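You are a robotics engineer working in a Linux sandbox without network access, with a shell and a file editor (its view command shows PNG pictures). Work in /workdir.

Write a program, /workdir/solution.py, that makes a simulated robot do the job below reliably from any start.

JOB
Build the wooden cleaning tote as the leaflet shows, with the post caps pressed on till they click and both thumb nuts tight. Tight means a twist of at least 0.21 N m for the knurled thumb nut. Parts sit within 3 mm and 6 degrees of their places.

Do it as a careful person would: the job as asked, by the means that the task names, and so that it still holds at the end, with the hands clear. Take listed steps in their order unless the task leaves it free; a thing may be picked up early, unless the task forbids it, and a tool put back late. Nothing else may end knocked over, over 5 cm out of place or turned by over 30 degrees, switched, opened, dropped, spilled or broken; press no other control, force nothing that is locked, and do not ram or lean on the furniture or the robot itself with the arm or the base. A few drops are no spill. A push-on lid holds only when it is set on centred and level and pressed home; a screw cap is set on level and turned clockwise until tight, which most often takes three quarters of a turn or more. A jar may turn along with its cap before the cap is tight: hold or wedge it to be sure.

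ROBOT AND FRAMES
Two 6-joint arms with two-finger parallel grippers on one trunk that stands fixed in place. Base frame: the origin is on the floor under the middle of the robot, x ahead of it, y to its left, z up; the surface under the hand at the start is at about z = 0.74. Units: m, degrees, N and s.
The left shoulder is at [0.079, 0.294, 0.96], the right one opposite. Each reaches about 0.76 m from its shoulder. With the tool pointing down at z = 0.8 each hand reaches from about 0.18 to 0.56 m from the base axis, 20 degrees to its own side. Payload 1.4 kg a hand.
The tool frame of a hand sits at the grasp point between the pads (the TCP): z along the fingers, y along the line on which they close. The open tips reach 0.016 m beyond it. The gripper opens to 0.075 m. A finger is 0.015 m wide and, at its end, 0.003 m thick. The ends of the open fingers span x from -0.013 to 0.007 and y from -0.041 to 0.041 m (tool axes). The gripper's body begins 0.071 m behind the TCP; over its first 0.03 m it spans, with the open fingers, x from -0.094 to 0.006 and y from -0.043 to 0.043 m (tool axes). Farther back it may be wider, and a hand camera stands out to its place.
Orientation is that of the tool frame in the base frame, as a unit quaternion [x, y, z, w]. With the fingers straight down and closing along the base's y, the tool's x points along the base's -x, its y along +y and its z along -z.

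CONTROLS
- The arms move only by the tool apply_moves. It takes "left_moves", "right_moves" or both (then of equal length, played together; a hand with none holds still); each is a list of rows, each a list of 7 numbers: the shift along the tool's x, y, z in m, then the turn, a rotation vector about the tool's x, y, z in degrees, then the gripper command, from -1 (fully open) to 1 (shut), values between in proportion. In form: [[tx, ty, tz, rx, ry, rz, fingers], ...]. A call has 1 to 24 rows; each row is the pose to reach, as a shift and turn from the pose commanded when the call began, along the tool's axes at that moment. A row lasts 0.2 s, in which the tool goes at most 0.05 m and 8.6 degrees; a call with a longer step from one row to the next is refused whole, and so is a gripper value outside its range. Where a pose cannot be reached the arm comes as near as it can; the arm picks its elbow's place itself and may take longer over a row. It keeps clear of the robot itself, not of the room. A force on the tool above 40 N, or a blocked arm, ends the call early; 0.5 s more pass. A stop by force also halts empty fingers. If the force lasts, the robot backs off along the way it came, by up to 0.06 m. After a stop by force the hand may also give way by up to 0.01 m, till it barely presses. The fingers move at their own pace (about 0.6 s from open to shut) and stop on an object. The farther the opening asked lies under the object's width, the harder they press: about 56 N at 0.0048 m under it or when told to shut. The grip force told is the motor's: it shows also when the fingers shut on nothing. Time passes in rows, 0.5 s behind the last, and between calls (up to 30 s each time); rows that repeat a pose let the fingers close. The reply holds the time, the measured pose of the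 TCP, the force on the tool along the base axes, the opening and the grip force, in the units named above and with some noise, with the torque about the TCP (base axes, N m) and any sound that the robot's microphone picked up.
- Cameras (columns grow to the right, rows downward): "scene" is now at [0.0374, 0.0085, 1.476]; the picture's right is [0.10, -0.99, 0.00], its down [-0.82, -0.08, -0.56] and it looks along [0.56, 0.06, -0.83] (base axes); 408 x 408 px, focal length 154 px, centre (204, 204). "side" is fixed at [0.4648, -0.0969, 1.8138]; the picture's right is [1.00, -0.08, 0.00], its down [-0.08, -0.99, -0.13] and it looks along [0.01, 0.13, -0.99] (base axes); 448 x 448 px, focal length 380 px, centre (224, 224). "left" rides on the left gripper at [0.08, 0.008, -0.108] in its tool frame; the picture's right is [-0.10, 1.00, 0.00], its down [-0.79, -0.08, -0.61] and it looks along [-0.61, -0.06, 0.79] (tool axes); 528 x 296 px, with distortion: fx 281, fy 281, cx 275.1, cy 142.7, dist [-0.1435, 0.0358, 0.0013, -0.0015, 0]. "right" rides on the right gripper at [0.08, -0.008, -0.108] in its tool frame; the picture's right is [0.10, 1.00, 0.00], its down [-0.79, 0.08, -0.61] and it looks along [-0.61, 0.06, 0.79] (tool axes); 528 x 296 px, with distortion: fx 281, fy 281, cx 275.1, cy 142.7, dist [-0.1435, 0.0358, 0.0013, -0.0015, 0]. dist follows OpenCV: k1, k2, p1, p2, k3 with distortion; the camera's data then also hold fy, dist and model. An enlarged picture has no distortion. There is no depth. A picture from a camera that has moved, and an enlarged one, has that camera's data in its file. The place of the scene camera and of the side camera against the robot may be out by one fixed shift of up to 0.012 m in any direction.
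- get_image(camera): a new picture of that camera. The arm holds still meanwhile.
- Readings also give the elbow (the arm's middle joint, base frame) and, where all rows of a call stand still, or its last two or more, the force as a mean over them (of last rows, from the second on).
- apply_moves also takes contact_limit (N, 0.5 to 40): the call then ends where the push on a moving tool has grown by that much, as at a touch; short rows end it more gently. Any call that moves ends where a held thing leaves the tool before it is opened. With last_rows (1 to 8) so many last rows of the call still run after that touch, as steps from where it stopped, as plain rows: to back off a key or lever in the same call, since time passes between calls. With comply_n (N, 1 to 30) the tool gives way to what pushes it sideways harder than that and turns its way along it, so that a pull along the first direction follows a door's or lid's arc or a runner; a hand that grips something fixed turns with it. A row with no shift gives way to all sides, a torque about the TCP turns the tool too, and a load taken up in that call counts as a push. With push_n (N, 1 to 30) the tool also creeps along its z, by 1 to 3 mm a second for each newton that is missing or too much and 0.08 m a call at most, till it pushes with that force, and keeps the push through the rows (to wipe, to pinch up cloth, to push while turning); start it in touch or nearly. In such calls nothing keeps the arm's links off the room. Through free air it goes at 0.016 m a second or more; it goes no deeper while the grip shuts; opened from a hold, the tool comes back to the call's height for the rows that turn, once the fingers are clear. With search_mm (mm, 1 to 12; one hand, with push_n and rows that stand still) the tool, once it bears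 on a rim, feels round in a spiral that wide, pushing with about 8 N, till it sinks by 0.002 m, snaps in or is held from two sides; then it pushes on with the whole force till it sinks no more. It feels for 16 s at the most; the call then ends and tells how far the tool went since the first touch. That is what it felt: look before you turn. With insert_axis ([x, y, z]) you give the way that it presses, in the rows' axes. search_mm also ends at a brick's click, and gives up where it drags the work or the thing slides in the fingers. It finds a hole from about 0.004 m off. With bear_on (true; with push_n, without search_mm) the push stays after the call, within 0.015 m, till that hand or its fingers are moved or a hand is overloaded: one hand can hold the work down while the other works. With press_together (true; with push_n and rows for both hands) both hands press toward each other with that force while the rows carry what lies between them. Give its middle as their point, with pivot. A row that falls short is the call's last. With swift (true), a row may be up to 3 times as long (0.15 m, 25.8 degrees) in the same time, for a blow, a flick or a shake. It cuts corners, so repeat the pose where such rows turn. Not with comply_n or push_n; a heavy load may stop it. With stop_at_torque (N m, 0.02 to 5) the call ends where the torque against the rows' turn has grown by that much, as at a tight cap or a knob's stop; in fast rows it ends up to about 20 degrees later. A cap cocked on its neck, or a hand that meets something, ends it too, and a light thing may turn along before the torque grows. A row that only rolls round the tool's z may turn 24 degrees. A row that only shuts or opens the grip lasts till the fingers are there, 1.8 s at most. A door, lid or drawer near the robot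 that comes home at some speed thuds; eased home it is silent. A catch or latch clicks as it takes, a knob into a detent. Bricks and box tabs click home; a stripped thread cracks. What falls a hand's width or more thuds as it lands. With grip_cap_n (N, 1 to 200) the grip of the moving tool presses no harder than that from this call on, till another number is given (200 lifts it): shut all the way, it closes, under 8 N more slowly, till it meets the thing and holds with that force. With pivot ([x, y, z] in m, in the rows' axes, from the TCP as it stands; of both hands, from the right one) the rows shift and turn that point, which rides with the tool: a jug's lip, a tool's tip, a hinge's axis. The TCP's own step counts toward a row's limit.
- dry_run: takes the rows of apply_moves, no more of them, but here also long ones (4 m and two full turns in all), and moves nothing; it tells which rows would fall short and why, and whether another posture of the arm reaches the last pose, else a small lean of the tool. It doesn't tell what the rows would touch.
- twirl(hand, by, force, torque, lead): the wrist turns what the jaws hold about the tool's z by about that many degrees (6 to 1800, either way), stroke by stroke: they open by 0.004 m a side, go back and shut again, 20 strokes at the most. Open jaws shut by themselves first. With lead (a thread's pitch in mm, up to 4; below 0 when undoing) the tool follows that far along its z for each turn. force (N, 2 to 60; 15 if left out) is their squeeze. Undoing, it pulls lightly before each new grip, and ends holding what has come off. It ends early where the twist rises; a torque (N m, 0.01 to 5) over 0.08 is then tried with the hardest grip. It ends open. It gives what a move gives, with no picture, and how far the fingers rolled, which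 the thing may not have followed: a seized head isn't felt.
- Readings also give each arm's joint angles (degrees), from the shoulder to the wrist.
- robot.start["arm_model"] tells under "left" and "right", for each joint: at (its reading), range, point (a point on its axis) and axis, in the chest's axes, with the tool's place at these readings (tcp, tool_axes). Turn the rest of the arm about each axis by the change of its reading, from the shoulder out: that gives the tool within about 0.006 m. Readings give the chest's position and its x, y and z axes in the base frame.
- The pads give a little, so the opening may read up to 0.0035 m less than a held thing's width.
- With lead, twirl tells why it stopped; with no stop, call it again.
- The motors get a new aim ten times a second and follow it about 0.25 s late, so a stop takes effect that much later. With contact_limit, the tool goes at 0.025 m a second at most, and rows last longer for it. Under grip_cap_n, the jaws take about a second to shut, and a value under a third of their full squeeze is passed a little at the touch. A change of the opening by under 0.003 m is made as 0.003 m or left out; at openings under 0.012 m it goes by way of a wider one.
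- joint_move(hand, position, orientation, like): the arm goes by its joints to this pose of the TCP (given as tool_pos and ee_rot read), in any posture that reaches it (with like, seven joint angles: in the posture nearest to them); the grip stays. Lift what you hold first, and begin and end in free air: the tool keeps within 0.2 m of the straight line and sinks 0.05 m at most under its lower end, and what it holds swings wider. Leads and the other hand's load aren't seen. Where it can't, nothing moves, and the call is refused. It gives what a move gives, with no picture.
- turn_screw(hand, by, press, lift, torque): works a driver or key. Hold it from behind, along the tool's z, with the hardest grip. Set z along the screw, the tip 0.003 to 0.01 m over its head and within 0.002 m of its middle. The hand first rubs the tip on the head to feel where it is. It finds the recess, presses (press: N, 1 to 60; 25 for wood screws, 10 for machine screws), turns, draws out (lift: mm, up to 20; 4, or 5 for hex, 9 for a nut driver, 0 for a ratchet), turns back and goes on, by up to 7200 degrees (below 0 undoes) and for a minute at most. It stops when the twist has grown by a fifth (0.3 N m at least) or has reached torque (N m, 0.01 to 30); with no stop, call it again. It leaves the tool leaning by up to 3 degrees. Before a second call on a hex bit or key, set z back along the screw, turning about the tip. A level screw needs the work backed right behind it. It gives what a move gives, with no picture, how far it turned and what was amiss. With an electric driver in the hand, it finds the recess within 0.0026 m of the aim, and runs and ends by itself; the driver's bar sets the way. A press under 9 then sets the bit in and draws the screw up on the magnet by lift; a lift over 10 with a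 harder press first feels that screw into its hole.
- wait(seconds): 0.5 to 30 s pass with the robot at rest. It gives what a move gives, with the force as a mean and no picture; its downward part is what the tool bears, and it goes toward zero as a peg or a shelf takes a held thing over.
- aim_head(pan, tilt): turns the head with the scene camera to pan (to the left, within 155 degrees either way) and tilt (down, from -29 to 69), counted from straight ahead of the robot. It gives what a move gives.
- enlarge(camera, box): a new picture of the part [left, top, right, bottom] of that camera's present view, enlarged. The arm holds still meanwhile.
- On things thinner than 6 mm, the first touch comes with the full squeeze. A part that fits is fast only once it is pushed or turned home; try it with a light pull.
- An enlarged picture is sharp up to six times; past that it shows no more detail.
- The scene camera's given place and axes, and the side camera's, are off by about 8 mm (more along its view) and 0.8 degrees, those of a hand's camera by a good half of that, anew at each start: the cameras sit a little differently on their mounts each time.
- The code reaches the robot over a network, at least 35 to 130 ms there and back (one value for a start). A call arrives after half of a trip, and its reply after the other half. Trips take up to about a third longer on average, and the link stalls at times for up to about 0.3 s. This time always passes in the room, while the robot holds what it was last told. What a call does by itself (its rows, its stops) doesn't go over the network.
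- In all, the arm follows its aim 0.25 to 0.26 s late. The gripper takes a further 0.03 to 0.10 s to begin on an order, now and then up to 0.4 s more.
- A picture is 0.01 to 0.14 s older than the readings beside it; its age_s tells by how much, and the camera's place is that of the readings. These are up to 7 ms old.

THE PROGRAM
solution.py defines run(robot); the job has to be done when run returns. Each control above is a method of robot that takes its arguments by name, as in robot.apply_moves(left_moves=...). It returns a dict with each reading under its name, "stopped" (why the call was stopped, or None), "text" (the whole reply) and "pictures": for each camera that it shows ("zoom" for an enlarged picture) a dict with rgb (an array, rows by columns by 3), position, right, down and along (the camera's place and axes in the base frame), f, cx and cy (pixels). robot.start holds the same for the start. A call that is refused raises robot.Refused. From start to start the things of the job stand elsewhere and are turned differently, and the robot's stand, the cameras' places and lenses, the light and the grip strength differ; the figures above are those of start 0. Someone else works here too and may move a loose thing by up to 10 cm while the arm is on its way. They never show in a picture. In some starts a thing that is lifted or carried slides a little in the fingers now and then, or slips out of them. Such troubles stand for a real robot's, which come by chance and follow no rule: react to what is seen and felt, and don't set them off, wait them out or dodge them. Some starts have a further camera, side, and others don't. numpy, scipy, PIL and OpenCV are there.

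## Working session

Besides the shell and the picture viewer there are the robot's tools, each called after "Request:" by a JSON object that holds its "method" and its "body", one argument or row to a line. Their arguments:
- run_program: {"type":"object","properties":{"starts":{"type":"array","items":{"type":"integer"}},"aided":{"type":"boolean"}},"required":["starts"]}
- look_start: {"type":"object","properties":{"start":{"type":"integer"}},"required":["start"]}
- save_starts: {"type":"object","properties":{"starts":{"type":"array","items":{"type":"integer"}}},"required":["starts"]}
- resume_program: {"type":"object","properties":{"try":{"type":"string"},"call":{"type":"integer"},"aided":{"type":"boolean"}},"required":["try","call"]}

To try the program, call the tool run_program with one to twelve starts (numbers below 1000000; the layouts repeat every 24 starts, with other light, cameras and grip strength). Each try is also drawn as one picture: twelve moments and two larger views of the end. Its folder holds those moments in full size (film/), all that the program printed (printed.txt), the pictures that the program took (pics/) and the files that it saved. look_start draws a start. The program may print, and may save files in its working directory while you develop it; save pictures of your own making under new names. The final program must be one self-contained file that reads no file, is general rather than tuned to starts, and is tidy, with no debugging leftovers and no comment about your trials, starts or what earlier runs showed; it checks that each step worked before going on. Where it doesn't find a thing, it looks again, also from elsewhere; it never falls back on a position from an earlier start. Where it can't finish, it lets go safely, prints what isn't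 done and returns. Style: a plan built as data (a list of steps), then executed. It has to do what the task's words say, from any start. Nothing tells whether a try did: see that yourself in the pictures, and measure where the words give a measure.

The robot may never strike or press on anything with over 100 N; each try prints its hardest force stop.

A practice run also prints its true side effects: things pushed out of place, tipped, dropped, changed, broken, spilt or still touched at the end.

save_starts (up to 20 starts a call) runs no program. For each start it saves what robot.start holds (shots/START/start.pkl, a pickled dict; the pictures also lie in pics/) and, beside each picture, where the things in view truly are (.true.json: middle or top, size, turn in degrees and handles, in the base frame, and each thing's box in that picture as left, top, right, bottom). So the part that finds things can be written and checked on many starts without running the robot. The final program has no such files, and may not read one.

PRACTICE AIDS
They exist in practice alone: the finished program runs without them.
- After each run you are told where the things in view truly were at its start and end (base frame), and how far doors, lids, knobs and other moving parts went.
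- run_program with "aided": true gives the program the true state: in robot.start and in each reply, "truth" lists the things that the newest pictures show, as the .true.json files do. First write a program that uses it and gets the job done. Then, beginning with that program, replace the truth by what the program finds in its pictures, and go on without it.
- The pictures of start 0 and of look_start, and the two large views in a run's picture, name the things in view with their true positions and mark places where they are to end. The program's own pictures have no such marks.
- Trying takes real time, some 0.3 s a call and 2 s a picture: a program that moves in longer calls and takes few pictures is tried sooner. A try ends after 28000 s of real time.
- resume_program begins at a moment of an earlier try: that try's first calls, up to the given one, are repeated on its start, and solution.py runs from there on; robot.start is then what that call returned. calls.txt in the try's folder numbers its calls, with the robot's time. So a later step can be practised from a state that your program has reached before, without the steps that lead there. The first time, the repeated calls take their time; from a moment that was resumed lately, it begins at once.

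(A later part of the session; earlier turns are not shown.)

```bash
cd /workdir; cat src/35_filter.py src/38_world.py
```

```text
# ------------------------------------------------------------------ filter

class Belief:
    """The joint covariance of everything that is estimated."""

    def __init__(self):
        self.cov, self.members = np.zeros((0, 0)), []

    def add(self, member, cov):
        n = len(self.cov)
        self.members.append(member)
        self.cov = np.pad(self.cov, (0, len(cov)))
        self.cov[n:, n:] = cov
        return slice(n, n + len(cov))

    def reset(self, at, cov):
        self.cov[at] = self.cov[:, at] = 0
        self.cov[at, at] = cov

    def relative(self, frame, other):
        """The pose of frame in other, its covariance, and its derivative by the estimated values."""
        (T, J), (U, K) = frame.locate(), other.locate()
        slope = adjoint(inverse(T)) @ (J - K)
        return inverse(U) @ T, slope @ self.cov @ slope.T + spread(0.05, 0.03), slope

    def update(self, frame, camera, match):
        """Takes in a fitted pose of frame in camera."""
        T, cov, slope = self.relative(frame, camera)
        weight = np.linalg.inv(cov)
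        gain = self.cov @ slope.T @ weight
        goal = T @ from_twist(slope @ gain @ to_twist(inverse(T) @ match.T))
        for target in (match.T, goal, goal):
            change = gain @ to_twist(inverse(inverse(camera.world()) @ frame.world()) @ target)
            for member in self.members:
                member.correct(change[member.at])
        self.cov -= gain @ (cov - np.linalg.inv(weight + match.information)) @ gain.T
        self.cov = (self.cov + self.cov.T) / 2


class Frame:
    """An estimated pose T in a parent frame."""

    def __init__(self, belief, parent, T, cov):
        self.belief, self.parent, self.T = belief, parent, T
        self.at = belief.add(self, cov)

    def attach(self, parent, T, cov):
        self.parent, self.T = parent, T
        self.belief.reset(self.at, cov)

    def loosen(self, cov):
        self.belief.cov[self.at, self.at] += cov

    def correct(self, change):
        if change.any():
            self.T = self.T @ from_twist(change)

    def world(self):
        return self.parent.world() @ self.T if self.parent else self.T

    def locate(self):
        T, J = self.parent.locate() if self.parent else (np.eye(4), np.zeros((6, len(self.belief.cov))))
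        J[:, self.at] += adjoint(T @ self.T)
        return T @ self.T, J


class Camera(Frame):
    """A camera's frame, and its colour cast once that has been measured."""

    cast = None


class Tool:
    """The true tool frame: the joints as read, plus the play, offset and scale error of each."""

    PLAY = np.array([0.15, 0.1, 0.15, 0.15, 0.2, 0.1]) * DEG
    OFFSET = np.array([1.0, 1.7, 1.7, 2.2, 2.2, 2.2]) * DEG
    SCALE = np.array([0.5, 0.7, 0.4, 0.3, 0.3, 0.15]) * DEG
    MIDDLE = np.array([0, 20, 90, 65, 0, 0]) * DEG

    def __init__(self, belief, side, q):
        self.belief, self.side, self.q = belief, side, q
        self.errors = np.zeros(18)
        self.at = belief.add(self, np.diag(np.r_[self.PLAY, self.OFFSET, self.SCALE] ** 2))

    def true(self, q):
        play, offset, scale = self.errors.reshape(3, 6)
        return q + play + offset + scale * (q - self.MIDDLE)

    def as_read(self, q_true):
        play, offset, scale = self.errors.reshape(3, 6)
        return (q_true - play - offset + scale * self.MIDDLE) / (1 + scale)

    def moved(self, q):
        """Takes a new reading; the play of each joint is forgotten as it turns."""
        keep = np.exp(-np.abs(q - self.q) / (10 * DEG))
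        play = slice(self.at.start, self.at.start + 6)
        cov = self.belief.cov
        cov[play] *= keep[:, None]
        cov[:, play] *= keep
        cov[play, play] += np.diag(self.PLAY ** 2 * (1 - keep ** 2) + np.minimum(np.abs(q - self.q), 0.1 * DEG) ** 2)
        self.errors[:6] *= keep
        self.q = q

    def correct(self, change):
        self.errors += change

    def world(self):
        return forward(self.side, self.true(self.q))

    def locate(self):
        q = self.true(self.q)
        T, J = forward(self.side, q), np.zeros((6, len(self.belief.cov)))
        J[:, self.at] = adjoint(T) @ joint_twists(self.side, q) @ np.c_[np.eye(6), np.eye(6), np.diag(q - self.MIDDLE)]
        return T, J


# ------------------------------------------------------------------- world

# A way to rest on the table: the pose, and the turn about the vertical after which it looks the same.
Rest = namedtuple("Rest", "T period")
Kind = namedtuple("Kind", "shape count colours rests")
ON_SIDE = turn("x", 90 * DEG)


def round_rests(height):
    """A cap or a nut upright, on its rim and upside down."""
    return [Rest(shift(z=z * MM) @ turn("y", angle * DEG), period)
            for z, angle, period in ((height, 0, 0), (14, 90, 2 * np.pi), (height, 180, 0))]


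KINDS = {
    "base": Kind(base_shape(), 1, ["wood"], [Rest(np.eye(4), np.pi)]),
    "leaflet": Kind(leaflet_shape(), 1, ["white"], [Rest(turn("y", 28 * DEG), 2 * np.pi)]),
    "rack": Kind(rack_shape(), 1, ["blue", "yellow", "brown"], [Rest(np.eye(4), np.pi)]),
    "bar": Kind(bar_shape(), 1, ["brown"], [Rest(shift(z=7 * MM), np.pi), Rest(shift(z=13 * MM) @ ON_SIDE, np.pi)]),
    "post": Kind(post_shape(), 4, ["wood"],
                 [Rest(shift(z=40 * MM), np.pi / 2), Rest(shift(z=12 * MM) @ ON_SIDE, np.pi)]),
    "nut": Kind(nut_shape(), 2, ["yellow"], round_rests(7.5)),
    "cap": Kind(cap_shape(), 4, ["brown"], round_rests(11)),
    "panel": Kind(panel_shape(), 7, ["white", "blue", "yellow"],
                  [Rest(shift(z=37 * MM), np.pi), Rest(shift(z=2 * MM) @ ON_SIDE, np.pi)]),
}
# A place for a part in the frame of a fixture; ways_in are alternative lists of offsets that lead to above it.
Seat = namedtuple("Seat", "name kind colour T ways_in fixture", defaults=([[np.eye(4)]], "base"))
SLOTS = [Seat("slot", "panel", None, shift(0, y * MM, 43 * MM), fixture="rack") for y in RACK_SLOTS]
IN_SLOT = spread((10, 1, 0.5), (3, 0.5, 1.5))
# Shares of a shape's edges that a picture has to show; many of the rack's lie in shadow.
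RACK_SCORE, GOOD_SCORE, NEW_SCORE, SURE_SCORE = 0.35, 0.42, 0.58, 0.72


def resting_spread(T, mm, deg):
    """The covariance of a thing that may slide and turn on the table, in its own axes."""
    axes = adjoint(pose(rot=T[:3, :3].T))
    return axes @ spread((mm, mm, 0.2), (0.2, 0.2, deg)) @ axes.T


def nearest_rest(kind, T):
    return max(KINDS[kind].rests, key=lambda rest: rest.T[2, :3] @ T[2, :3])


def footprint(thing):
    return apply(thing.world(), thing.shape.corners())[:, :2]


class Thing(Frame):
    """A part or a fixture.  Its parent is the table, the rack, the base or a tool; None while it is lost."""

    def __init__(self, belief, kind, shape):
        super().__init__(belief, None, np.eye(4), spread(0, 0))
        self.kind, self.shape = kind, shape
        self.colour, self.seat = None, None
        self.rest = KINDS[kind].rests[0] if kind in KINDS else None

    def known(self):
        return self.parent is not None and (not isinstance(self.parent, Thing) or self.parent.known())


class World:
    """What stands where, and the means to find that out from pictures."""

    def __init__(self):
        self.belief = Belief()
        self.floor = Frame(self.belief, None, np.eye(4), spread(0, 0))
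        self.table = Frame(self.belief, self.floor, shift(z=TABLE_Z), spread((0, 0, 3), 0))
        self.things = [Thing(self.belief, name, kind.shape) for name, kind in KINDS.items() for _ in range(kind.count)]
        self.stand = Thing(self.belief, "stand", STAND)
        self.stand.parent = self.floor
        self.things.append(self.stand)
        self.base, self.rack = self.all("base")[0], self.all("rack")[0]
        self.head = self.table_edges = None
        self.vacated = []
        for panel, slot in zip(self.all("panel"), SLOTS):
            panel.seat = slot.T
            panel.attach(self.rack, panel.seat, spread((2, 0.7, 0.3), (1.5, 0.3, 1)))

    def all(self, kind):
        return [thing for thing in self.things if thing.kind == kind]

    def children(self, parent):
        return [thing for thing in self.things if thing.parent is parent]

    def fixture(self, seat):
        return self.all(seat.fixture)[0]

    def occupant(self, seat):
        return next((part for part in self.children(self.fixture(seat)) if part.seat is seat.T), None)

    def whole(self, thing):
        """The shape of a thing together with the parts that sit in it."""
        shape = Shape(thing.shape.core / MM)
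        for part, T in [(thing, np.eye(4))] + [(child, child.seat) for child in self.children(thing)]:
            shape.include(part.shape, T)
        return shape

    def screens(self, picture, but=()):
        back = inverse(picture.camera.world())
        return [(t.shape, back @ t.world()) for t in self.things if t.known() and t not in but]

    def set_down(self, thing, T, mm, deg):
        """Notes that a thing rests on the table, in the pose nearest to T in which it can."""
        thing.rest = rest = nearest_rest(thing.kind, T)
        T = planar(T @ inverse(rest.T)) @ rest.T
        thing.attach(self.table, T, resting_spread(T, mm, deg if rest.period else 0.1))

    def squared(self, thing):
        """The pose in which to grip a thing.

        A panel that leans outwards jams in its slot and lifts the rack; so it is gripped leaning a little inwards.
        """
        if thing.parent is not self.rack:
            return thing.world()
        slot, lean = thing.seat[1, 3], turn("x", np.sign(thing.seat[1, 3]) * 1.2 * DEG)
        return (self.rack.world() @ shift(thing.T[0, 3], slot, 0.016) @ lean @ shift(z=thing.T[2, 3] - 0.016)
                @ turn("z", heading(thing.T) - wrap(heading(thing.T), np.pi)))

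    def unseat(self, part):
        """Notes that a part is loose where it is."""
        part.attach(self.table, inverse(self.table.world()) @ part.world(), spread((1.5, 1.5, 2.5), 2))

    def fit(self, picture, thing, whole=False, slack=0):
        T, cov, _ = self.belief.relative(thing, picture.camera)
        if whole:
            return Fit(picture, self.whole(thing), T, cov + slack, self.screens(picture, [thing] + self.children(thing)))
        return Fit(picture, thing.shape, T, cov + slack, self.screens(picture, [thing]))

    def judge(self, fit, match, thing):
        """Whether a match is the thing: it has room and, but for a glare, its colour; a held panel has not climbed."""
        colours = KINDS[thing.kind].colours
        if isinstance(thing.parent, Tool):
            likely = thing.kind != "panel" or (inverse(fit.T) @ match.T)[2, 3] < 4.5 * MM
        else:
            coloured = match.score > SURE_SCORE or fit.colour(match.T, colours) in colours + [None]
            likely = bool(self.children(thing)) or (coloured and fit.room(match.T, self.base.shape) > 0)
        return match.score > (RACK_SCORE if thing is self.rack else GOOD_SCORE) and match.evidence > 12 and likely

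    def observe(self, picture, thing, whole=False, slacks=()):
        """Corrects a thing from a picture: True if it is there, False if not, None if its place is hidden.

        While the fit is poor, it is tried with each of the slacks added to the thing's covariance.
        """
        best = None
        for slack in (0, *slacks):
            fit = self.fit(picture, thing, whole, slack)
            if fit.visible(fit.T, 100)[2] < 60:
                return None
            match = fit.best()
            if match and self.judge(fit, match, thing) and fit.plausible(match):
                if best is None or match.evidence > 1.12 * best.evidence:
                    best, needed = match, slack
            if best and best.score > (0.85 if isinstance(thing.parent, Tool) else SURE_SCORE):
                break
        if best:
            thing.loosen(needed)
            self.belief.update(thing, picture.camera, best)
            loose_panel = thing.kind == "panel" and thing.parent in (self.table, self.rack)
            if loose_panel and (best.score > NEW_SCORE or thing.colour is None):
                thing.colour = fit.colour(best.T, KINDS["panel"].colours) or thing.colour
        return best is not None

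    def track(self, picture, thing):
        """Observes a thing on the table, allowing for a nudge; it counts as lost if its place is plainly empty."""
        length = np.ptp(footprint(thing), axis=0).max() / MM
        slacks = [resting_spread(thing.T, mm, 8 if thing.rest.period else 0) for mm in (7, max(7, length / 5))]
        seen = self.observe(picture, thing, True, slacks)
        if seen is False:
            if self.fit(picture, thing, True).share() < 0.5:
                return None
            self.forget(thing)
        return seen

    def turned_over(self, picture, part):
        """Notes and tells whether a loose cap or nut fits a picture plainly better the other way round."""
        fit, over = self.fit(picture, part, slack=spread((1.5, 1.5, 4), 1)), turn("x", np.pi)
        matches = [Fit(picture, part.shape, fit.T @ T, fit.cov, fit.others).best() for T in (np.eye(4), over)]
        if not all(matches) or matches[1].score < NEW_SCORE or matches[1].evidence < 1.08 * matches[0].evidence:
            return False
        self.set_down(part, picture.camera.world() @ matches[1].T, 3, 5)
        return True

    def forget(self, thing):
        self.vacated.append((thing.kind, thing.world()[:2, 3]))
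        thing.parent = None

    def missing(self):
        return [thing for thing in self.things if thing.parent is None and thing.kind != "leaflet"]

    def seeds(self, picture, kind, height, cell):
        """Places on the table where the picture has the colours of a kind and no known thing explains them."""
        patches = cv2.connectedComponents(picture.painted(KINDS[kind].colours))[1][::3, ::3]
        u, patches = np.argwhere(patches)[:, ::-1] * 3.0, patches[patches > 0]
        if not len(u):
            return []
        camera, rays = inverse(self.table.world()) @ picture.camera.world(), picture.rays(u)
        fall = np.minimum(rays @ camera[2, :3], -1e-3)[:, None]
        places, below = (apply(camera, rays * (z - camera[2, 3]) / fall)[:, :2] for z in (height, 0))
        ok = self.on_table(places, -0.015) & (np.bincount(patches, self.on_table(below)) > 0.3 * np.bincount(patches))[patches]
        ok &= picture.shows(rays * -camera[2, 3] / fall, self.screens(picture), 2 * MM)
        _, index, counts = np.unique(np.floor(places[ok] / cell), axis=0, return_inverse=True, return_counts=True)
        area = (3 * camera[2, 3] / picture.f) ** 2
        return [places[ok][index.ravel() == k].mean(0) for k in np.argsort(-counts)[:40]
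                if counts[k] * area > 0.15 * min(cell, 0.04) ** 2]

    def believable(self, fit, match, thing):
        """Whether a match may be a lost thing; where one was missed before, it has to be a plain one."""
        place = (fit.picture.camera.world() @ match.T)[:2, 3]
        doubt = any(kind == thing.kind and norm(place - old) < 0.04 for kind, old in self.vacated)
        colours = HUES if self.children(thing) else KINDS[thing.kind].colours
        plain = not len(thing.shape.core) or (fit.room(match.T) > 4 * MM and fit.colour(match.T, colours) in colours)
        return (match.score > (SURE_SCORE if doubt and not self.children(thing) else NEW_SCORE)
                and plain and self.on_table(place, -0.02) and self.judge(fit, match, thing))

    def find(self, picture, thing, rest):
        """Searches a whole picture for a lost thing that rests on the table in a given way."""
        size = thing.shape.ball()[1]
        cell, step = np.clip(size / 2.2, 0.016, 0.05), 15 * DEG if size > 0.06 else 30 * DEG
        period, before = 100 * DEG if thing.kind == "leaflet" else rest.period or step, thing.T
        yaws = heading(before) + np.arange(-period / 2, period / 2, step)
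        shape, screens, tried = self.whole(thing), self.screens(picture), []
        for seed, yaw in itertools.product(self.seeds(picture, thing.kind, rest.T[2, 3], cell), yaws):
            self.set_down(thing, shift(*seed) @ turn("z", yaw) @ rest.T, 0.6 * cell / MM, 0.4 * step / DEG)
            fit = Fit(picture, shape, *self.belief.relative(thing, picture.camera)[:2], screens)
            twists, score = fit.search(150)
            tried += [(score, fit, twist, fit.T @ from_twist(twist)) for twist in twists[:1]]
        found, done = [], np.zeros((0, 8, 3))
        for _, fit, twist, T in sorted(tried, key=lambda t: -t[0]):
            corners = apply(T, shape.corners())
            if len(done) < 16 and (norm(done - corners).max(1) > 4 * MM).all():
                done, match = np.vstack([done, [corners]]), fit.best([twist])
                found += [match] if match and self.believable(fit, match, thing) else []
        thing.parent, thing.T = None, before
        if found:
            match = max(found, key=lambda match: match.evidence * match.score)
            self.set_down(thing, picture.camera.world() @ match.T, 30, 10)
            self.belief.update(thing, picture.camera, match)
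            self.track(picture, thing)
        return bool(found)

    def find_shelved(self, picture, panel):
        """Looks for a lost panel in the free slots of the rack."""
        for slot in [slot for slot in SLOTS if not self.occupant(slot)]:
            panel.seat = slot.T
            panel.attach(self.rack, slot.T, IN_SLOT)
            match = self.fit(picture, panel).best()
            if match and match.score > NEW_SCORE and self.observe(picture, panel):
                return
        panel.parent = None

    def find_lost(self, picture):
        for way, (name, kind) in itertools.product(range(3), KINDS.items()):
            for thing in self.all(name) if way < len(kind.rests) else ():
                if thing.parent is None and not self.find(picture, thing, kind.rests[way]):
                    break
        for thing in self.missing():
            if thing.kind == "panel" and self.rack.known():
                self.find_shelved(picture, thing)

    def map_table(self, picture):
        """Notes the outline of the grey table top."""
        grid = np.stack(np.meshgrid(np.arange(0.25, 0.6, 2 * MM), np.arange(-0.7, 0.7, 2 * MM), TABLE_Z), -1)[:, :, 0]
        u = picture.project(apply(inverse(picture.camera.world()), grid))
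        light, hues = sample(picture.rgb, u).mean(2), sample(picture.hues(), u)
        grey = (np.abs(hues) < (0.13, 0.06)).all(2) & (u > 0).all(2) & (u < picture.size).all(2)
        grey &= light > 0.6 * np.median(light[grey])
        grey = cv2.morphologyEx(np.uint8(grey), cv2.MORPH_OPEN, np.ones((9, 9)))
        # Things may part the top into patches; those that come near the middle belong to it.
        patches = cv2.connectedComponents(grey)[1]
        sizes = np.bincount(patches[grey > 0])
        own = [k for k in np.unique(patches[(grey > 0) & (np.abs(grid[..., 1]) < 0.42)]) if sizes[k] > 300]
        self.table_edges = ConvexHull(grid[np.isin(patches, own)][:, :2]).equations

    def find_stand(self, picture):
        """Places the stand by the nearest long edge, so that the gap to the parts beside it is rightly known."""
        fit = self.fit(picture, self.stand)
        for plainest, nearer in itertools.product(fit.search()[0][:1], np.arange(24, -1, -1) * MM):
            match = fit.refine(plainest - np.r_[nearer, np.zeros(5)], (1.5, 1, 1))
            if match and match.score > NEW_SCORE:
                self.stand.loosen(spread((30, 0, 0), 0))
                return self.belief.update(self.stand, picture.camera, match)

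    def on_table(self, places, margin=0.0):
        """Whether places (x, y) lie over the table; for its nearest and farthest strip, the next seen part decides."""
        x, y = places[..., 0], places[..., 1]
        seen = np.stack([np.clip(x, 0.26 + max(margin, 0), 0.56), y, np.ones_like(y)], -1)
        return ((seen @ self.table_edges.T).max(-1) < -margin) & (x > 0.15) & (x < 0.8)


def stitch(tiles):
    """One picture out of enlarged parts of the same view."""
    f = tiles[0]["f"]
    spans = np.array([[(-t["cx"], -t["cy"]), np.subtract(t["rgb"].shape[1::-1], (t["cx"], t["cy"]))] for t in tiles])
    spans = spans * f / np.array([t["f"] for t in tiles])[:, None, None]
    corner, size = spans[:, 0].min(0), tuple((spans[:, 1].max(0) - spans[:, 0].min(0)).astype(int))
    total, weight = np.zeros((*size[::-1], 3), np.float32), np.full((*size[::-1], 1), 1e-6, np.float32)
    for tile, span in zip(tiles, spans):
        scale = f / tile["f"]
        warp = np.c_[np.eye(2) * scale, span[0] - corner + (scale - 1) / 2]
        share = np.outer(*(np.bartlett(n) + 1e-3 for n in tile["rgb"].shape[:2])).astype(np.float32)
        share = cv2.warpAffine(share, warp, size)[..., None]
        total += share * cv2.warpAffine(tile["rgb"], warp, size, flags=cv2.INTER_CUBIC, borderMode=cv2.BORDER_REPLICATE)
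        weight += share
    return {**tiles[0], "rgb": total / weight, "cx": -corner[0], "cy": -corner[1]}
```

```bash
cd /workdir; cat src/70_job.py src/80_plan.py
```

```text
# ------------------------------------------------------------------ skills

PAD = np.array([[0, 0, 8 * MM]])
HOVER = 0.045
SEATED = spread((0.6, 0.6, 4), (0.7, 0.7, 2))
IN_GRIP, FROM_SLOT = spread((1.5, 0.3, 1.5), (0.7, 2, 0.7)), spread((1.2, 0.3, 0.6), (0.7, 0.4, 0.7))
LOOK_AROUND = [(x, y) for y in (0.09, 0.27, 0.45) for x in (0.25, 0.48)]


class Job:
    """The skills that the steps of the plan call for."""

    def __init__(self, robot):
        self.robot, self.world = robot, World()
        self.arms = [Arm(robot, self.world, side) for side in SIDES]
        self.planner = Planner(self.world, self.arms)
        self.rack_home, self.tries_left, self.misses = None, 0, Counter()

    def use(self, arm):
        """Parks every arm but one."""
        for other in self.arms:
            if other is not arm:
                other.park()

    def holder(self):
        return next((arm for arm in self.arms if arm.load()), None)

    # -- looking

    def survey(self):
        """Checks what is known and looks for what is not, with the head's camera."""
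        world, lens = self.world, self.robot.start["pictures"]["scene"]
        self.use(None)
        if world.head is None:
            self.robot.aim_head(pan=0, tilt=61)
        boxes = [np.add((u, v, u, v), (-0.235, -0.235, 0.235, 0.235)) * lens["f"] + lens["cx"]
                 for v in (-0.17, 0.15) for u in (-0.6, -0.2, 0.2, 0.6)]
        data = stitch([self.robot.enlarge(camera="scene", box=[round(v) for v in box])["pictures"]["zoom"]
                       for box in boxes])
        world.head = world.head or Camera(world.belief, world.floor, camera_pose(data), spread((6, 6, 9), 0.6))
        picture = Picture(data, world.head)
        if world.table_edges is None:
            world.map_table(picture)
            world.find_stand(picture)
        for thing in world.children(world.table):
            world.track(picture, thing)
        world.find_lost(picture)
        for panel in world.children(world.rack) if world.rack.known() else ():
            world.observe(picture, panel, slacks=[IN_SLOT])
        if not world.base.known():
            raise Trouble("the base is not to be seen")

    def calibrate(self):
        """Each hand's camera looks at its fingers, and at the base from postures that differ widely."""
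        base = self.world.base
        for arm in self.arms:
            self.use(arm)
            views, costs = self.planner.views(arm, base.world()[:3, 3] + 0.04 * UP)
            postures, apart = backward(arm.side, views), np.full(len(views), 1.5)
            for k in range(5):
                best = np.argmax(apart - 0.3 * costs)
                apart = np.minimum(apart, norm(postures - postures[best]))
                arm.travel(views[best])
                if k == 0:
                    arm.find_fingers()
                if not self.world.track(arm.look(), base) and not base.known():
                    raise Trouble("the base is not where it was")

    def look_around(self):
        """Searches the table with the hands' cameras while anything is missing."""
        for arm, (x, y) in itertools.product(sorted(self.arms, key=lambda arm: arm.parked), LOOK_AROUND):
            if not self.world.missing():
                return
            views, costs = self.planner.views(arm, np.array([x, y * SIDES[arm.side], TABLE_Z]))
            if len(views):
                self.use(arm)
                arm.travel(views[np.argmin(costs + RANDOM.random(len(costs)))])
                lost = self.world.missing()
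                self.world.find_lost(arm.look())
                for thing in lost:
                    if thing.known() and not any(self.world.track(arm.look(), thing)
                                                 for _ in self.side_views(arm, thing) if thing.known()):
                        thing.parent = None

    def inspect(self, arm, thing):
        """Makes sure of a thing under the hand and of its neighbours.

        At every second miss it counts as lost; at the others the rack does, whose slots are easily mistaken.
        """
        world, place = self.world, thing.world()[:3, 3]
        picture = arm.look()
        root = thing if thing.parent is world.table else thing.parent
        near = [t for t in world.children(world.table) if t.kind != "leaflet" and t is not root
                and norm(t.world()[:3, 3] - place) < 0.1 + t.shape.ball()[1]]
        if False in [world.track(picture, t) for t in [root] + near]:
            raise Trouble("something has been moved")
        if thing.kind in HANDLING:
            picture, colour = arm.look(place, thing.shape.ball()[1] + 0.02), thing.colour
            if len(KINDS[thing.kind].rests) > 2 and world.turned_over(picture, thing):
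                raise Misjudged(f"the {thing.kind} lies the other way round")
            seen = world.observe(picture, thing, slacks=[IN_SLOT] if root is world.rack else [])
            if not seen or colour not in (None, thing.colour):
                self.misses[thing] += 1
                if self.misses[thing] % 2 and root is world.rack:
                    root.parent = None
                elif self.misses[thing] % 2 == 0 and not seen:
                    thing.parent = None
                raise Trouble(f"the {thing.kind} is not as it was seen before")

    def check_load(self, arm, picture=None):
        """Measures how the part sits in the fingers."""
        part = arm.load()
        if not arm.holds(HANDLING[part.kind].width):
            raise Trouble(f"the {part.kind} is not in the fingers")
        picture = picture or arm.look(part.world()[:3, 3], part.shape.ball()[1] + 0.01)
        axes = adjoint(inverse(part.T))
        creep, slide, knock = [axes @ spread((across, 0.1, along), (deg / 10, deg, deg / 10)) @ axes.T
                               for across, along, deg in ((0.3, 0.3, 0.3), (0.8, 5, 2), (6, 7, 12))]
        slide += spread((0, 0, 3), 0)
        part.loosen(creep)
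        tiers = [[slide], [knock]] if part.kind == "panel" else [[slide, knock]]
        if all(self.world.observe(picture, part, slacks=slacks) is False for slacks in tiers):
            raise Unclear(f"the {part.kind} cannot be made out in the fingers")

    def side_views(self, arm, part):
        """Takes the hand's camera to places that see a part from its side, the nearest first."""
        views, costs = self.planner.views(arm, part.world()[:3, 3])
        eyes = apply(inverse(part.world()), (views @ arm.mount)[:, :3, 3])
        costs += norm(backward(arm.side, views) - arm.tool.q) - 8 * np.minimum(np.abs(eyes[:, 1]) / norm(eyes), 0.55)
        for _ in range(min(3, len(views))):
            best = costs.argmin()
            costs += 3 * (norm(eyes - eyes[best]) < 0.15)
            arm.travel(views[best])
            yield

    def check_seat(self, arm, part, above=0.0):
        """Makes sure that a part sits in its seat; if not, it counts as loose or as lost."""
        world, expected, found = self.world, part.T, False
        for _ in itertools.chain([] if part.kind == "panel" else [None], self.side_views(arm, part)):
            picture = arm.look(part.world()[:3, 3], part.shape.ball()[1] + 0.05)
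            slacks = [spread((1, 1, HANDLING[part.kind].release / MM / 2), 2)]
            if world.observe(picture, part.parent, True) and world.observe(picture, part, slacks=slacks):
                off = part.T[:3, 3] - part.seat[:3, 3]
                if norm(off[:2]) < 3 * MM and -2.5 * MM < off[2] < above + 2.5 * MM:
                    return
                found = off[2] > 0
                if not found:
                    part.attach(part.parent, expected, SEATED)
        world.unseat(part)
        part.parent = part.parent if found else None
        raise Trouble(f"the {part.kind} is not in its seat")

    # -- taking and setting down

    def seize(self, arm, thing, grasp, opening, colour=None):
        """Goes to a thing, looks at it and shuts the fingers on it; the planner shuns that grasp from then on."""
        self.use(arm)
        arm.opening = opening
        planned = self.world.squared(thing) @ grasp
        self.planner.setbacks.append((arm.side, planned))
        arm.travel(raised(planned, HOVER))
        self.inspect(arm, thing)
        T = self.world.squared(thing) @ grasp
        if colour not in (None, thing.colour):
            raise Misjudged(f"the {thing.kind} is not {colour}")
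        if norm(T[:3, 3] - planned[:3, 3]) > 0.012 or norm(to_twist(inverse(T) @ planned)[3:]) > 10 * DEG:
            raise Misjudged(f"the {thing.kind} stands otherwise than was thought")
        arm.settle(raised(T, HOVER - 5 * MM), PAD, 2.5 * MM, 6 * MM)
        arm.glide(raised(T, 1.5 * MM), GENTLE)
        if not arm.settle(T, PAD, 1.2 * MM, 1.2 * MM, 5) and norm(arm.miss(T, PAD)).max() > 5 * MM:
            raise Trouble(f"the fingers do not get to the {thing.kind}")
        arm.grip(0)

    def take(self, carry, colour=None):
        world, arm, part, way = self.world, carry.arm, carry.thing, HANDLING[carry.thing.kind]
        self.seize(arm, part, carry.grasp, way.opening, colour)
        picture, shelved = arm.look(part.world()[:3, 3], part.shape.ball()[1] + 0.01), part.parent is world.rack
        doubt = FROM_SLOT if shelved and world.observe(picture, world.rack, True) else IN_GRIP
        start, before = arm.tool.world(), part.T
        off = to_twist(inverse(start) @ part.world() @ carry.grasp) * (1, 0, 1, 0, 1, 0)
        skew = min(map(to_twist, carry.hold @ inverse(carry.grasp) @ way.alike), key=norm)
        part.attach(arm.tool, from_twist(off) @ inverse(carry.hold), doubt + np.outer(skew, skew))
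        self.check_load(arm, picture)
        if shelved:
            arm.rise(0.03, GENTLE)
            if world.observe(arm.look(), world.rack, True) is False:
                arm.glide(raised(start, -3 * MM), GENTLE)
                part.attach(world.rack, before, IN_SLOT)
                raise Trouble("the panel sticks in the rack")
        arm.rise(start[2, 3] - arm.tool.world()[2, 3] + max(way.lift, way.entry) + 5 * MM)
        self.check_load(arm)

    def let_go(self, arm, opening):
        arm.grip(opening)
        arm.rise(HOVER + 5 * MM)

    def put_down(self, arm, spot):
        """Sets the held part down on a free spot of the table."""
        part = arm.load()
        way = HANDLING[part.kind]
        if spot is None:
            raise Trouble(f"there is no free spot for the {part.kind}")
        arm.travel(raised(spot, way.lift) @ inverse(part.T))
        with suppress(Unclear):
            self.check_load(arm)
        T, foot = spot @ inverse(part.T), apply(part.T, part.shape.bounds()[0][None] * UP)
        arm.glide(raised(T, 8 * MM))
        arm.settle(raised(T, 6 * MM), np.vstack([PAD, foot]), 2 * MM, 3 * MM, 3)
        arm.follow([raised(arm.command, -arm.miss(T, foot)[0, 2] - 4 * MM)], GENTLE)
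        self.world.set_down(part, part.world(), 2, 3)
        self.let_go(arm, way.opening)
        if self.world.track(arm.look(spot[:3, 3], part.shape.ball()[1] + 0.025), part) is False:
            raise Trouble(f"the {part.kind} did not stay where it was set down")

    def empty_hand(self, seat=None, shelve=True):
        """A held panel goes back into the rack, any other part onto the table."""
        arm = self.holder()
        if arm and arm.load().kind == "panel" and shelve:
            slots = [slot for slot in SLOTS if not self.world.occupant(slot)]
            holds = inverse(arm.load().T)[None]
            Shelving(self, arm, min(slots, key=lambda slot: self.planner.placings(arm, slot, holds)[0][0])).run()
        elif arm:
            self.use(arm)
            onward = seat if seat and seat.kind == arm.load().kind else None
            self.put_down(arm, self.planner.ferry(arm.load(), onward, arm)[1])

    def move_aside(self, part, depth=0):
        """Sets a part on a free spot, after moving whatever keeps the hand from it."""
        carry, spot = self.planner.ferry(part)
        if spot is None:
            self.make_way(part, depth)
            return self.move_aside(part, depth + 1)
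        self.take(carry)
        self.put_down(carry.arm, spot)

    def make_way(self, part, depth=0):
        thing, area = self.planner.hindrance(part)
        if thing is None or depth > 3:
            self.world.forget(part)
            raise Trouble(f"there is no way to get at a {part.kind}")
        with self.planner.keeping_free(area):
            if thing is self.world.base:
                self.bring_base(SEATS)
            else:
                self.move_aside(thing, depth + 1)

    def lay_out(self, seats):
        self.empty_hand()
        hemmed_in = self.planner.hemmed_in(seats)
        for part in sorted(hemmed_in, key=lambda part: self.planner.easiest_pick(part).cost):
            self.move_aside(part)
        if hemmed_in:
            self.bring_base(seats)

    def haul(self, fixture, haul, opening, handle=None):
        """Clears the way for the base or the rack and moves it."""
        arm = haul.arm
        with self.planner.keeping_free(outline(fixture.shape, haul.path)):
            self.empty_hand()
            for part in haul.blockers:
                self.move_aside(part)
        self.seize(arm, handle or fixture, inverse(handle.T) @ haul.grasp if handle else haul.grasp, opening)
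        self.drag(arm, fixture, haul.path[1:])
        self.let_go(arm, opening)
        self.world.set_down(fixture, fixture.world(), 3, 2)
        if not self.world.track(arm.look(), fixture):
            fixture.parent = None
            raise Trouble(f"the {fixture.kind} is not where it was set down")

    def drag(self, arm, fixture, path):
        """Leads a gripped fixture through some poses, watching it: it trails the hand and may turn in the fingers."""
        world, start = self.world, arm.tool.world()
        lead = raised(start, 4 * MM if fixture is world.base else 0)
        arm.settle(lead, PAD, 4 * MM, 1.5 * MM, 5)
        attitude, sag, level = inverse(planar(start)) @ start, arm.command @ inverse(arm.aim(lead)), lead[2, 3]
        try:
            for goal in path:
                for _ in range(4):
                    now, tool = planar(fixture.world()), arm.tool.world()
                    lead = raised(planar(goal) @ inverse(now) @ lead, level - tool[2, 3])
                    if np.isinf(arm.space().reach(lead)) or norm(lead[:3, 3] - tool[:3, 3]) > 0.09:
                        raise Trouble(f"the {fixture.kind} has to be gripped anew")
                    arm.follow([sag @ arm.aim(lead)], STEADY)
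                    world.set_down(fixture, planar(arm.tool.world()) @ inverse(planar(tool)) @ now, 4, 3)
                    fixture.loosen(spread(1.5, 1))
                    if world.track(arm.look(), fixture) is False:
                        raise Trouble(f"the {fixture.kind} does not come along")
                    if norm(outline(fixture.shape, fixture.world()) - outline(fixture.shape, goal)).max() < 0.015:
                        break
                else:
                    raise Trouble(f"the {fixture.kind} sticks")
        finally:
            # With the pull still on, the hand would spring forward as it opens.
            arm.follow([sag @ arm.aim(planar(arm.tool.world()) @ attitude)], GENTLE)

    def draw_rack_near(self):
        if not self.world.rack.known():
            raise Trouble("the rack is not to be seen")
        if self.rack_home is None:
            self.rack_home = self.world.rack.world()
            self.planner.reserved = [footprint(self.world.rack)]
        haul, handle = self.planner.rack_haul()
        if haul:
            self.haul(self.world.rack, haul, HANDLING["panel"].opening, handle)

    def put_rack_back(self):
        def astray():
            off = inverse(self.rack_home) @ self.world.rack.world()
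            return norm(off[:2, 3]) > 0.036 or abs(wrap(heading(off), np.pi)) > 15 * DEG

        if astray():
            self.haul(self.world.rack, self.planner.rack_return(self.rack_home), RAIL_OPENING)
        if astray():
            raise Trouble("the rack is not back in its place")

    def bring_base(self, seats):
        haul = self.planner.base_haul([seat for seat in seats if not self.world.occupant(seat)])
        if haul:
            self.haul(self.world.base, haul, PILLAR_OPENING)

    # -- putting in

    def candidates(self, seat):
        """The parts that may go into a seat, the nearest first; only one, if that has stuck on its way in."""
        place, loose = (self.world.base.world() @ seat.T)[:2, 3], self.planner.loose
        if not loose(seat.kind, seat.colour) and all(thing.kind != seat.kind for thing in self.world.missing()):
            for part in loose(seat.kind):
                part.colour = None
        parts = sorted(loose(seat.kind, seat.colour), key=lambda t: norm(t.world()[:2, 3] - place))
        if not parts:
            raise Trouble(f"no {seat.name} is to be seen")
        return parts[:1] if norm(parts[0].world()[:2, 3] - place) < 0.01 else parts

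    def fetch(self, seat):
        """Takes a part for a seat, by way of a free spot if no arm can well bring one straight there."""
        self.tries_left = 0
        if all(np.isinf(self.planner.seat_costs(arm, seat)).all() for arm in self.arms):
            self.bring_base(SEATS)
        carry, spot = self.planner.supply(seat, self.candidates(seat))
        if np.isinf(carry.cost):
            if seat.kind == "panel":
                self.draw_rack_near()
                self.bring_base(SEATS)
            else:
                self.make_way(self.candidates(seat)[0])
            carry, spot = self.planner.supply(seat, self.candidates(seat))
        for _ in range(4):
            if spot is None:
                break
            self.take(carry)
            self.put_down(carry.arm, spot)
            if carry.thing.rest is KINDS[seat.kind].rests[0]:
                carry, spot = self.planner.carry(seat, self.candidates(seat)), None
            else:
                carry, spot = self.planner.ferry(carry.thing, seat)
        if np.isinf(carry.cost) or spot is not None:
            raise Trouble(f"no {seat.kind} can be brought to its place")
        self.tries_left = 2
        self.take(carry, seat.colour)

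    def suits(self, arm, seat):
        """Whether the part that an arm holds can go into a seat as it is held."""
        return (arm.load() in self.planner.loose(seat.kind, seat.colour)
                and np.isfinite(self.planner.placings(arm, seat, inverse(arm.load().T)[None])[0][0]))

    def install(self, seat):
        """Puts a part in; one that has twice not gone in is set down and gripped anew."""
        arm = self.holder()
        if self.world.occupant(seat):
            return self.check_seat(min(self.arms, key=lambda arm: arm.parked), self.world.occupant(seat))
        if arm and not (self.tries_left and self.suits(arm, seat)):
            self.tries_left = 1
            self.empty_hand(seat)
        if not self.holder():
            self.fetch(seat)
        self.tries_left -= 1
        INSERTIONS.get(seat.kind, Insertion)(self, self.holder(), seat).run()

    def tighten(self, seat):
        if not self.world.occupant(seat):
            self.install(seat)
        Tightening(self, seat).run()

    # -- after trouble

    def lose(self, part):
        """A part that has left the fingers right over a slot or a seat is looked for there first."""
        world, place = self.world, part.world()[:2, 3]
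        part.parent = None
        for seat in SLOTS + SEATS:
            over = norm((world.fixture(seat).world() @ seat.T)[:2, 3] - place) < 5 * MM
            if over and seat.kind == part.kind and not world.occupant(seat):
                part.seat = seat.T
                part.attach(world.fixture(seat), raised(seat.T, 5 * MM * (seat.kind in ("cap", "nut"))), SEATED)
                if seat.kind == "cap":
                    world.unseat(part)

    def back_off(self):
        """Lifts the hands clear; a part that is well in the fingers stays there."""
        for arm in self.arms:
            if not arm.parked:
                part = arm.load()
                if part and not arm.holds(HANDLING[part.kind].width):
                    self.lose(part)
                if arm.opening == 0 and not arm.load():
                    arm.grip(arm.gap() + 0.016)
                arm.rise(np.clip(TABLE_Z + 0.24 - arm.tool.world()[2, 3], 0, 0.15))

    def recover(self):
        """Backs off, checks the whole table and finds again whatever has gone missing."""
        self.back_off()
        self.survey()
        self.look_around()

    def open_hands(self):
        """Lets go of what can be neither put in nor put away."""
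        for arm in self.arms:
            if arm.opening == 0:
                for part in self.world.children(arm.tool):
                    part.parent = None
                self.let_go(arm, arm.gap() + 0.016)


# -------------------------------------------------------------------- plan

def place(x, y, z, yaw=0):
    return shift(x * MM, y * MM, z * MM) @ turn("z", yaw * DEG)


BETWEEN_PILLARS = [[place(0, y, 0, yaw), place(0, 0, 0, yaw)] for y in (-45, 45) for yaw in (-25, 25)]
BESIDE_STUDS = [[place(0, y, 0)] for y in (-45, 45)]
POSTS = [Seat(f"corner post {k + 1}", "post", None, place(x, y, 50)) for k, (x, y) in enumerate(CORNERS)]
DIVIDER = Seat("yellow divider", "panel", "yellow", place(0, 0, 52, 90), BETWEEN_PILLARS)
SIDE_PANELS = [Seat(f"white side panel {k + 1}", "panel", "white", place(x / 2, y, 52),
                    [[place(x / 8, 0, 4), place(0, 0, 10)]]) for k, (x, y) in enumerate(CORNERS)]
END_PANELS = [Seat(f"blue end panel {k + 1}", "panel", "blue", place(x, 0, 52, 90)) for k, x in enumerate((110, -110))]
CAPS = [Seat(f"post cap {k + 1}", "cap", None, place(x, y, 101)) for k, (x, y) in enumerate(CORNERS)]
BAR = Seat("handle bar", "bar", None, place(0, 0, 172, 90), BESIDE_STUDS)
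NUTS = [Seat(f"thumb nut {k + 1}", "nut", None, place(x, y, 188)) for k, (x, y) in enumerate(MIDDLES)]
SEATS = [*POSTS, DIVIDER, *SIDE_PANELS, *END_PANELS, *CAPS, BAR, *NUTS]

Step = namedtuple("Step", "name skill arguments")
PLAN = [
    Step("survey the table", Job.survey, ()),
    Step("calibrate the arms", Job.calibrate, ()),
    Step("look for hidden parts", Job.look_around, ()),
    Step("draw the rack within reach", Job.draw_rack_near, ()),
    Step("set the base within reach", Job.bring_base, (SEATS,)),
    *[Step("put in the " + seat.name, Job.install, (seat,)) for seat in POSTS],
    Step("lay out the parts that the tote would hem in", Job.lay_out, (SEATS,)),
    *[Step("put in the " + seat.name, Job.install, (seat,)) for seat in [DIVIDER, *SIDE_PANELS, *END_PANELS, *CAPS, BAR]],
    *[Step("screw on the " + seat.name, Job.tighten, (seat,)) for seat in NUTS],
    Step("put the rack back", Job.put_rack_back, ()),
    Step("take the hands clear", Job.use, (None,)),
]
RETREAT = [
    Step("lift the hands", Job.back_off, ()),
    Step("put away the held part", Job.empty_hand, ()),
    Step("set down the held part", Job.empty_hand, (None, False)),
    Step("open the hands", Job.open_hands, ()),
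    Step("take the hands clear", Job.use, (None,)),
]
ATTEMPTS = 12


def attempt(job, step, attempts):
    """Tries a step until it has worked, recovering from each trouble; a second stop by force ends it."""
    troubles = []
    while len(troubles) < attempts and sum(isinstance(trouble, Blocked) for trouble in troubles) < 2:
        try:
            if troubles and not isinstance(troubles[-1], Misjudged):
                job.recover()
            step.skill(job, *step.arguments)
            return True
        except (Trouble, ValueError, job.robot.Refused) as trouble:
            print(f"{step.name}: {trouble}")
            troubles.append(trouble)
    return False


def run(robot, plan=PLAN):
    job = Job(robot)
    for index, step in enumerate(plan):
        if not attempt(job, step, ATTEMPTS):
            for way_out in RETREAT:
                attempt(job, way_out, 2)
            print("Not done:", "; ".join(step.name for step in plan[index:]))
            return
    print("The tote is built.")
```

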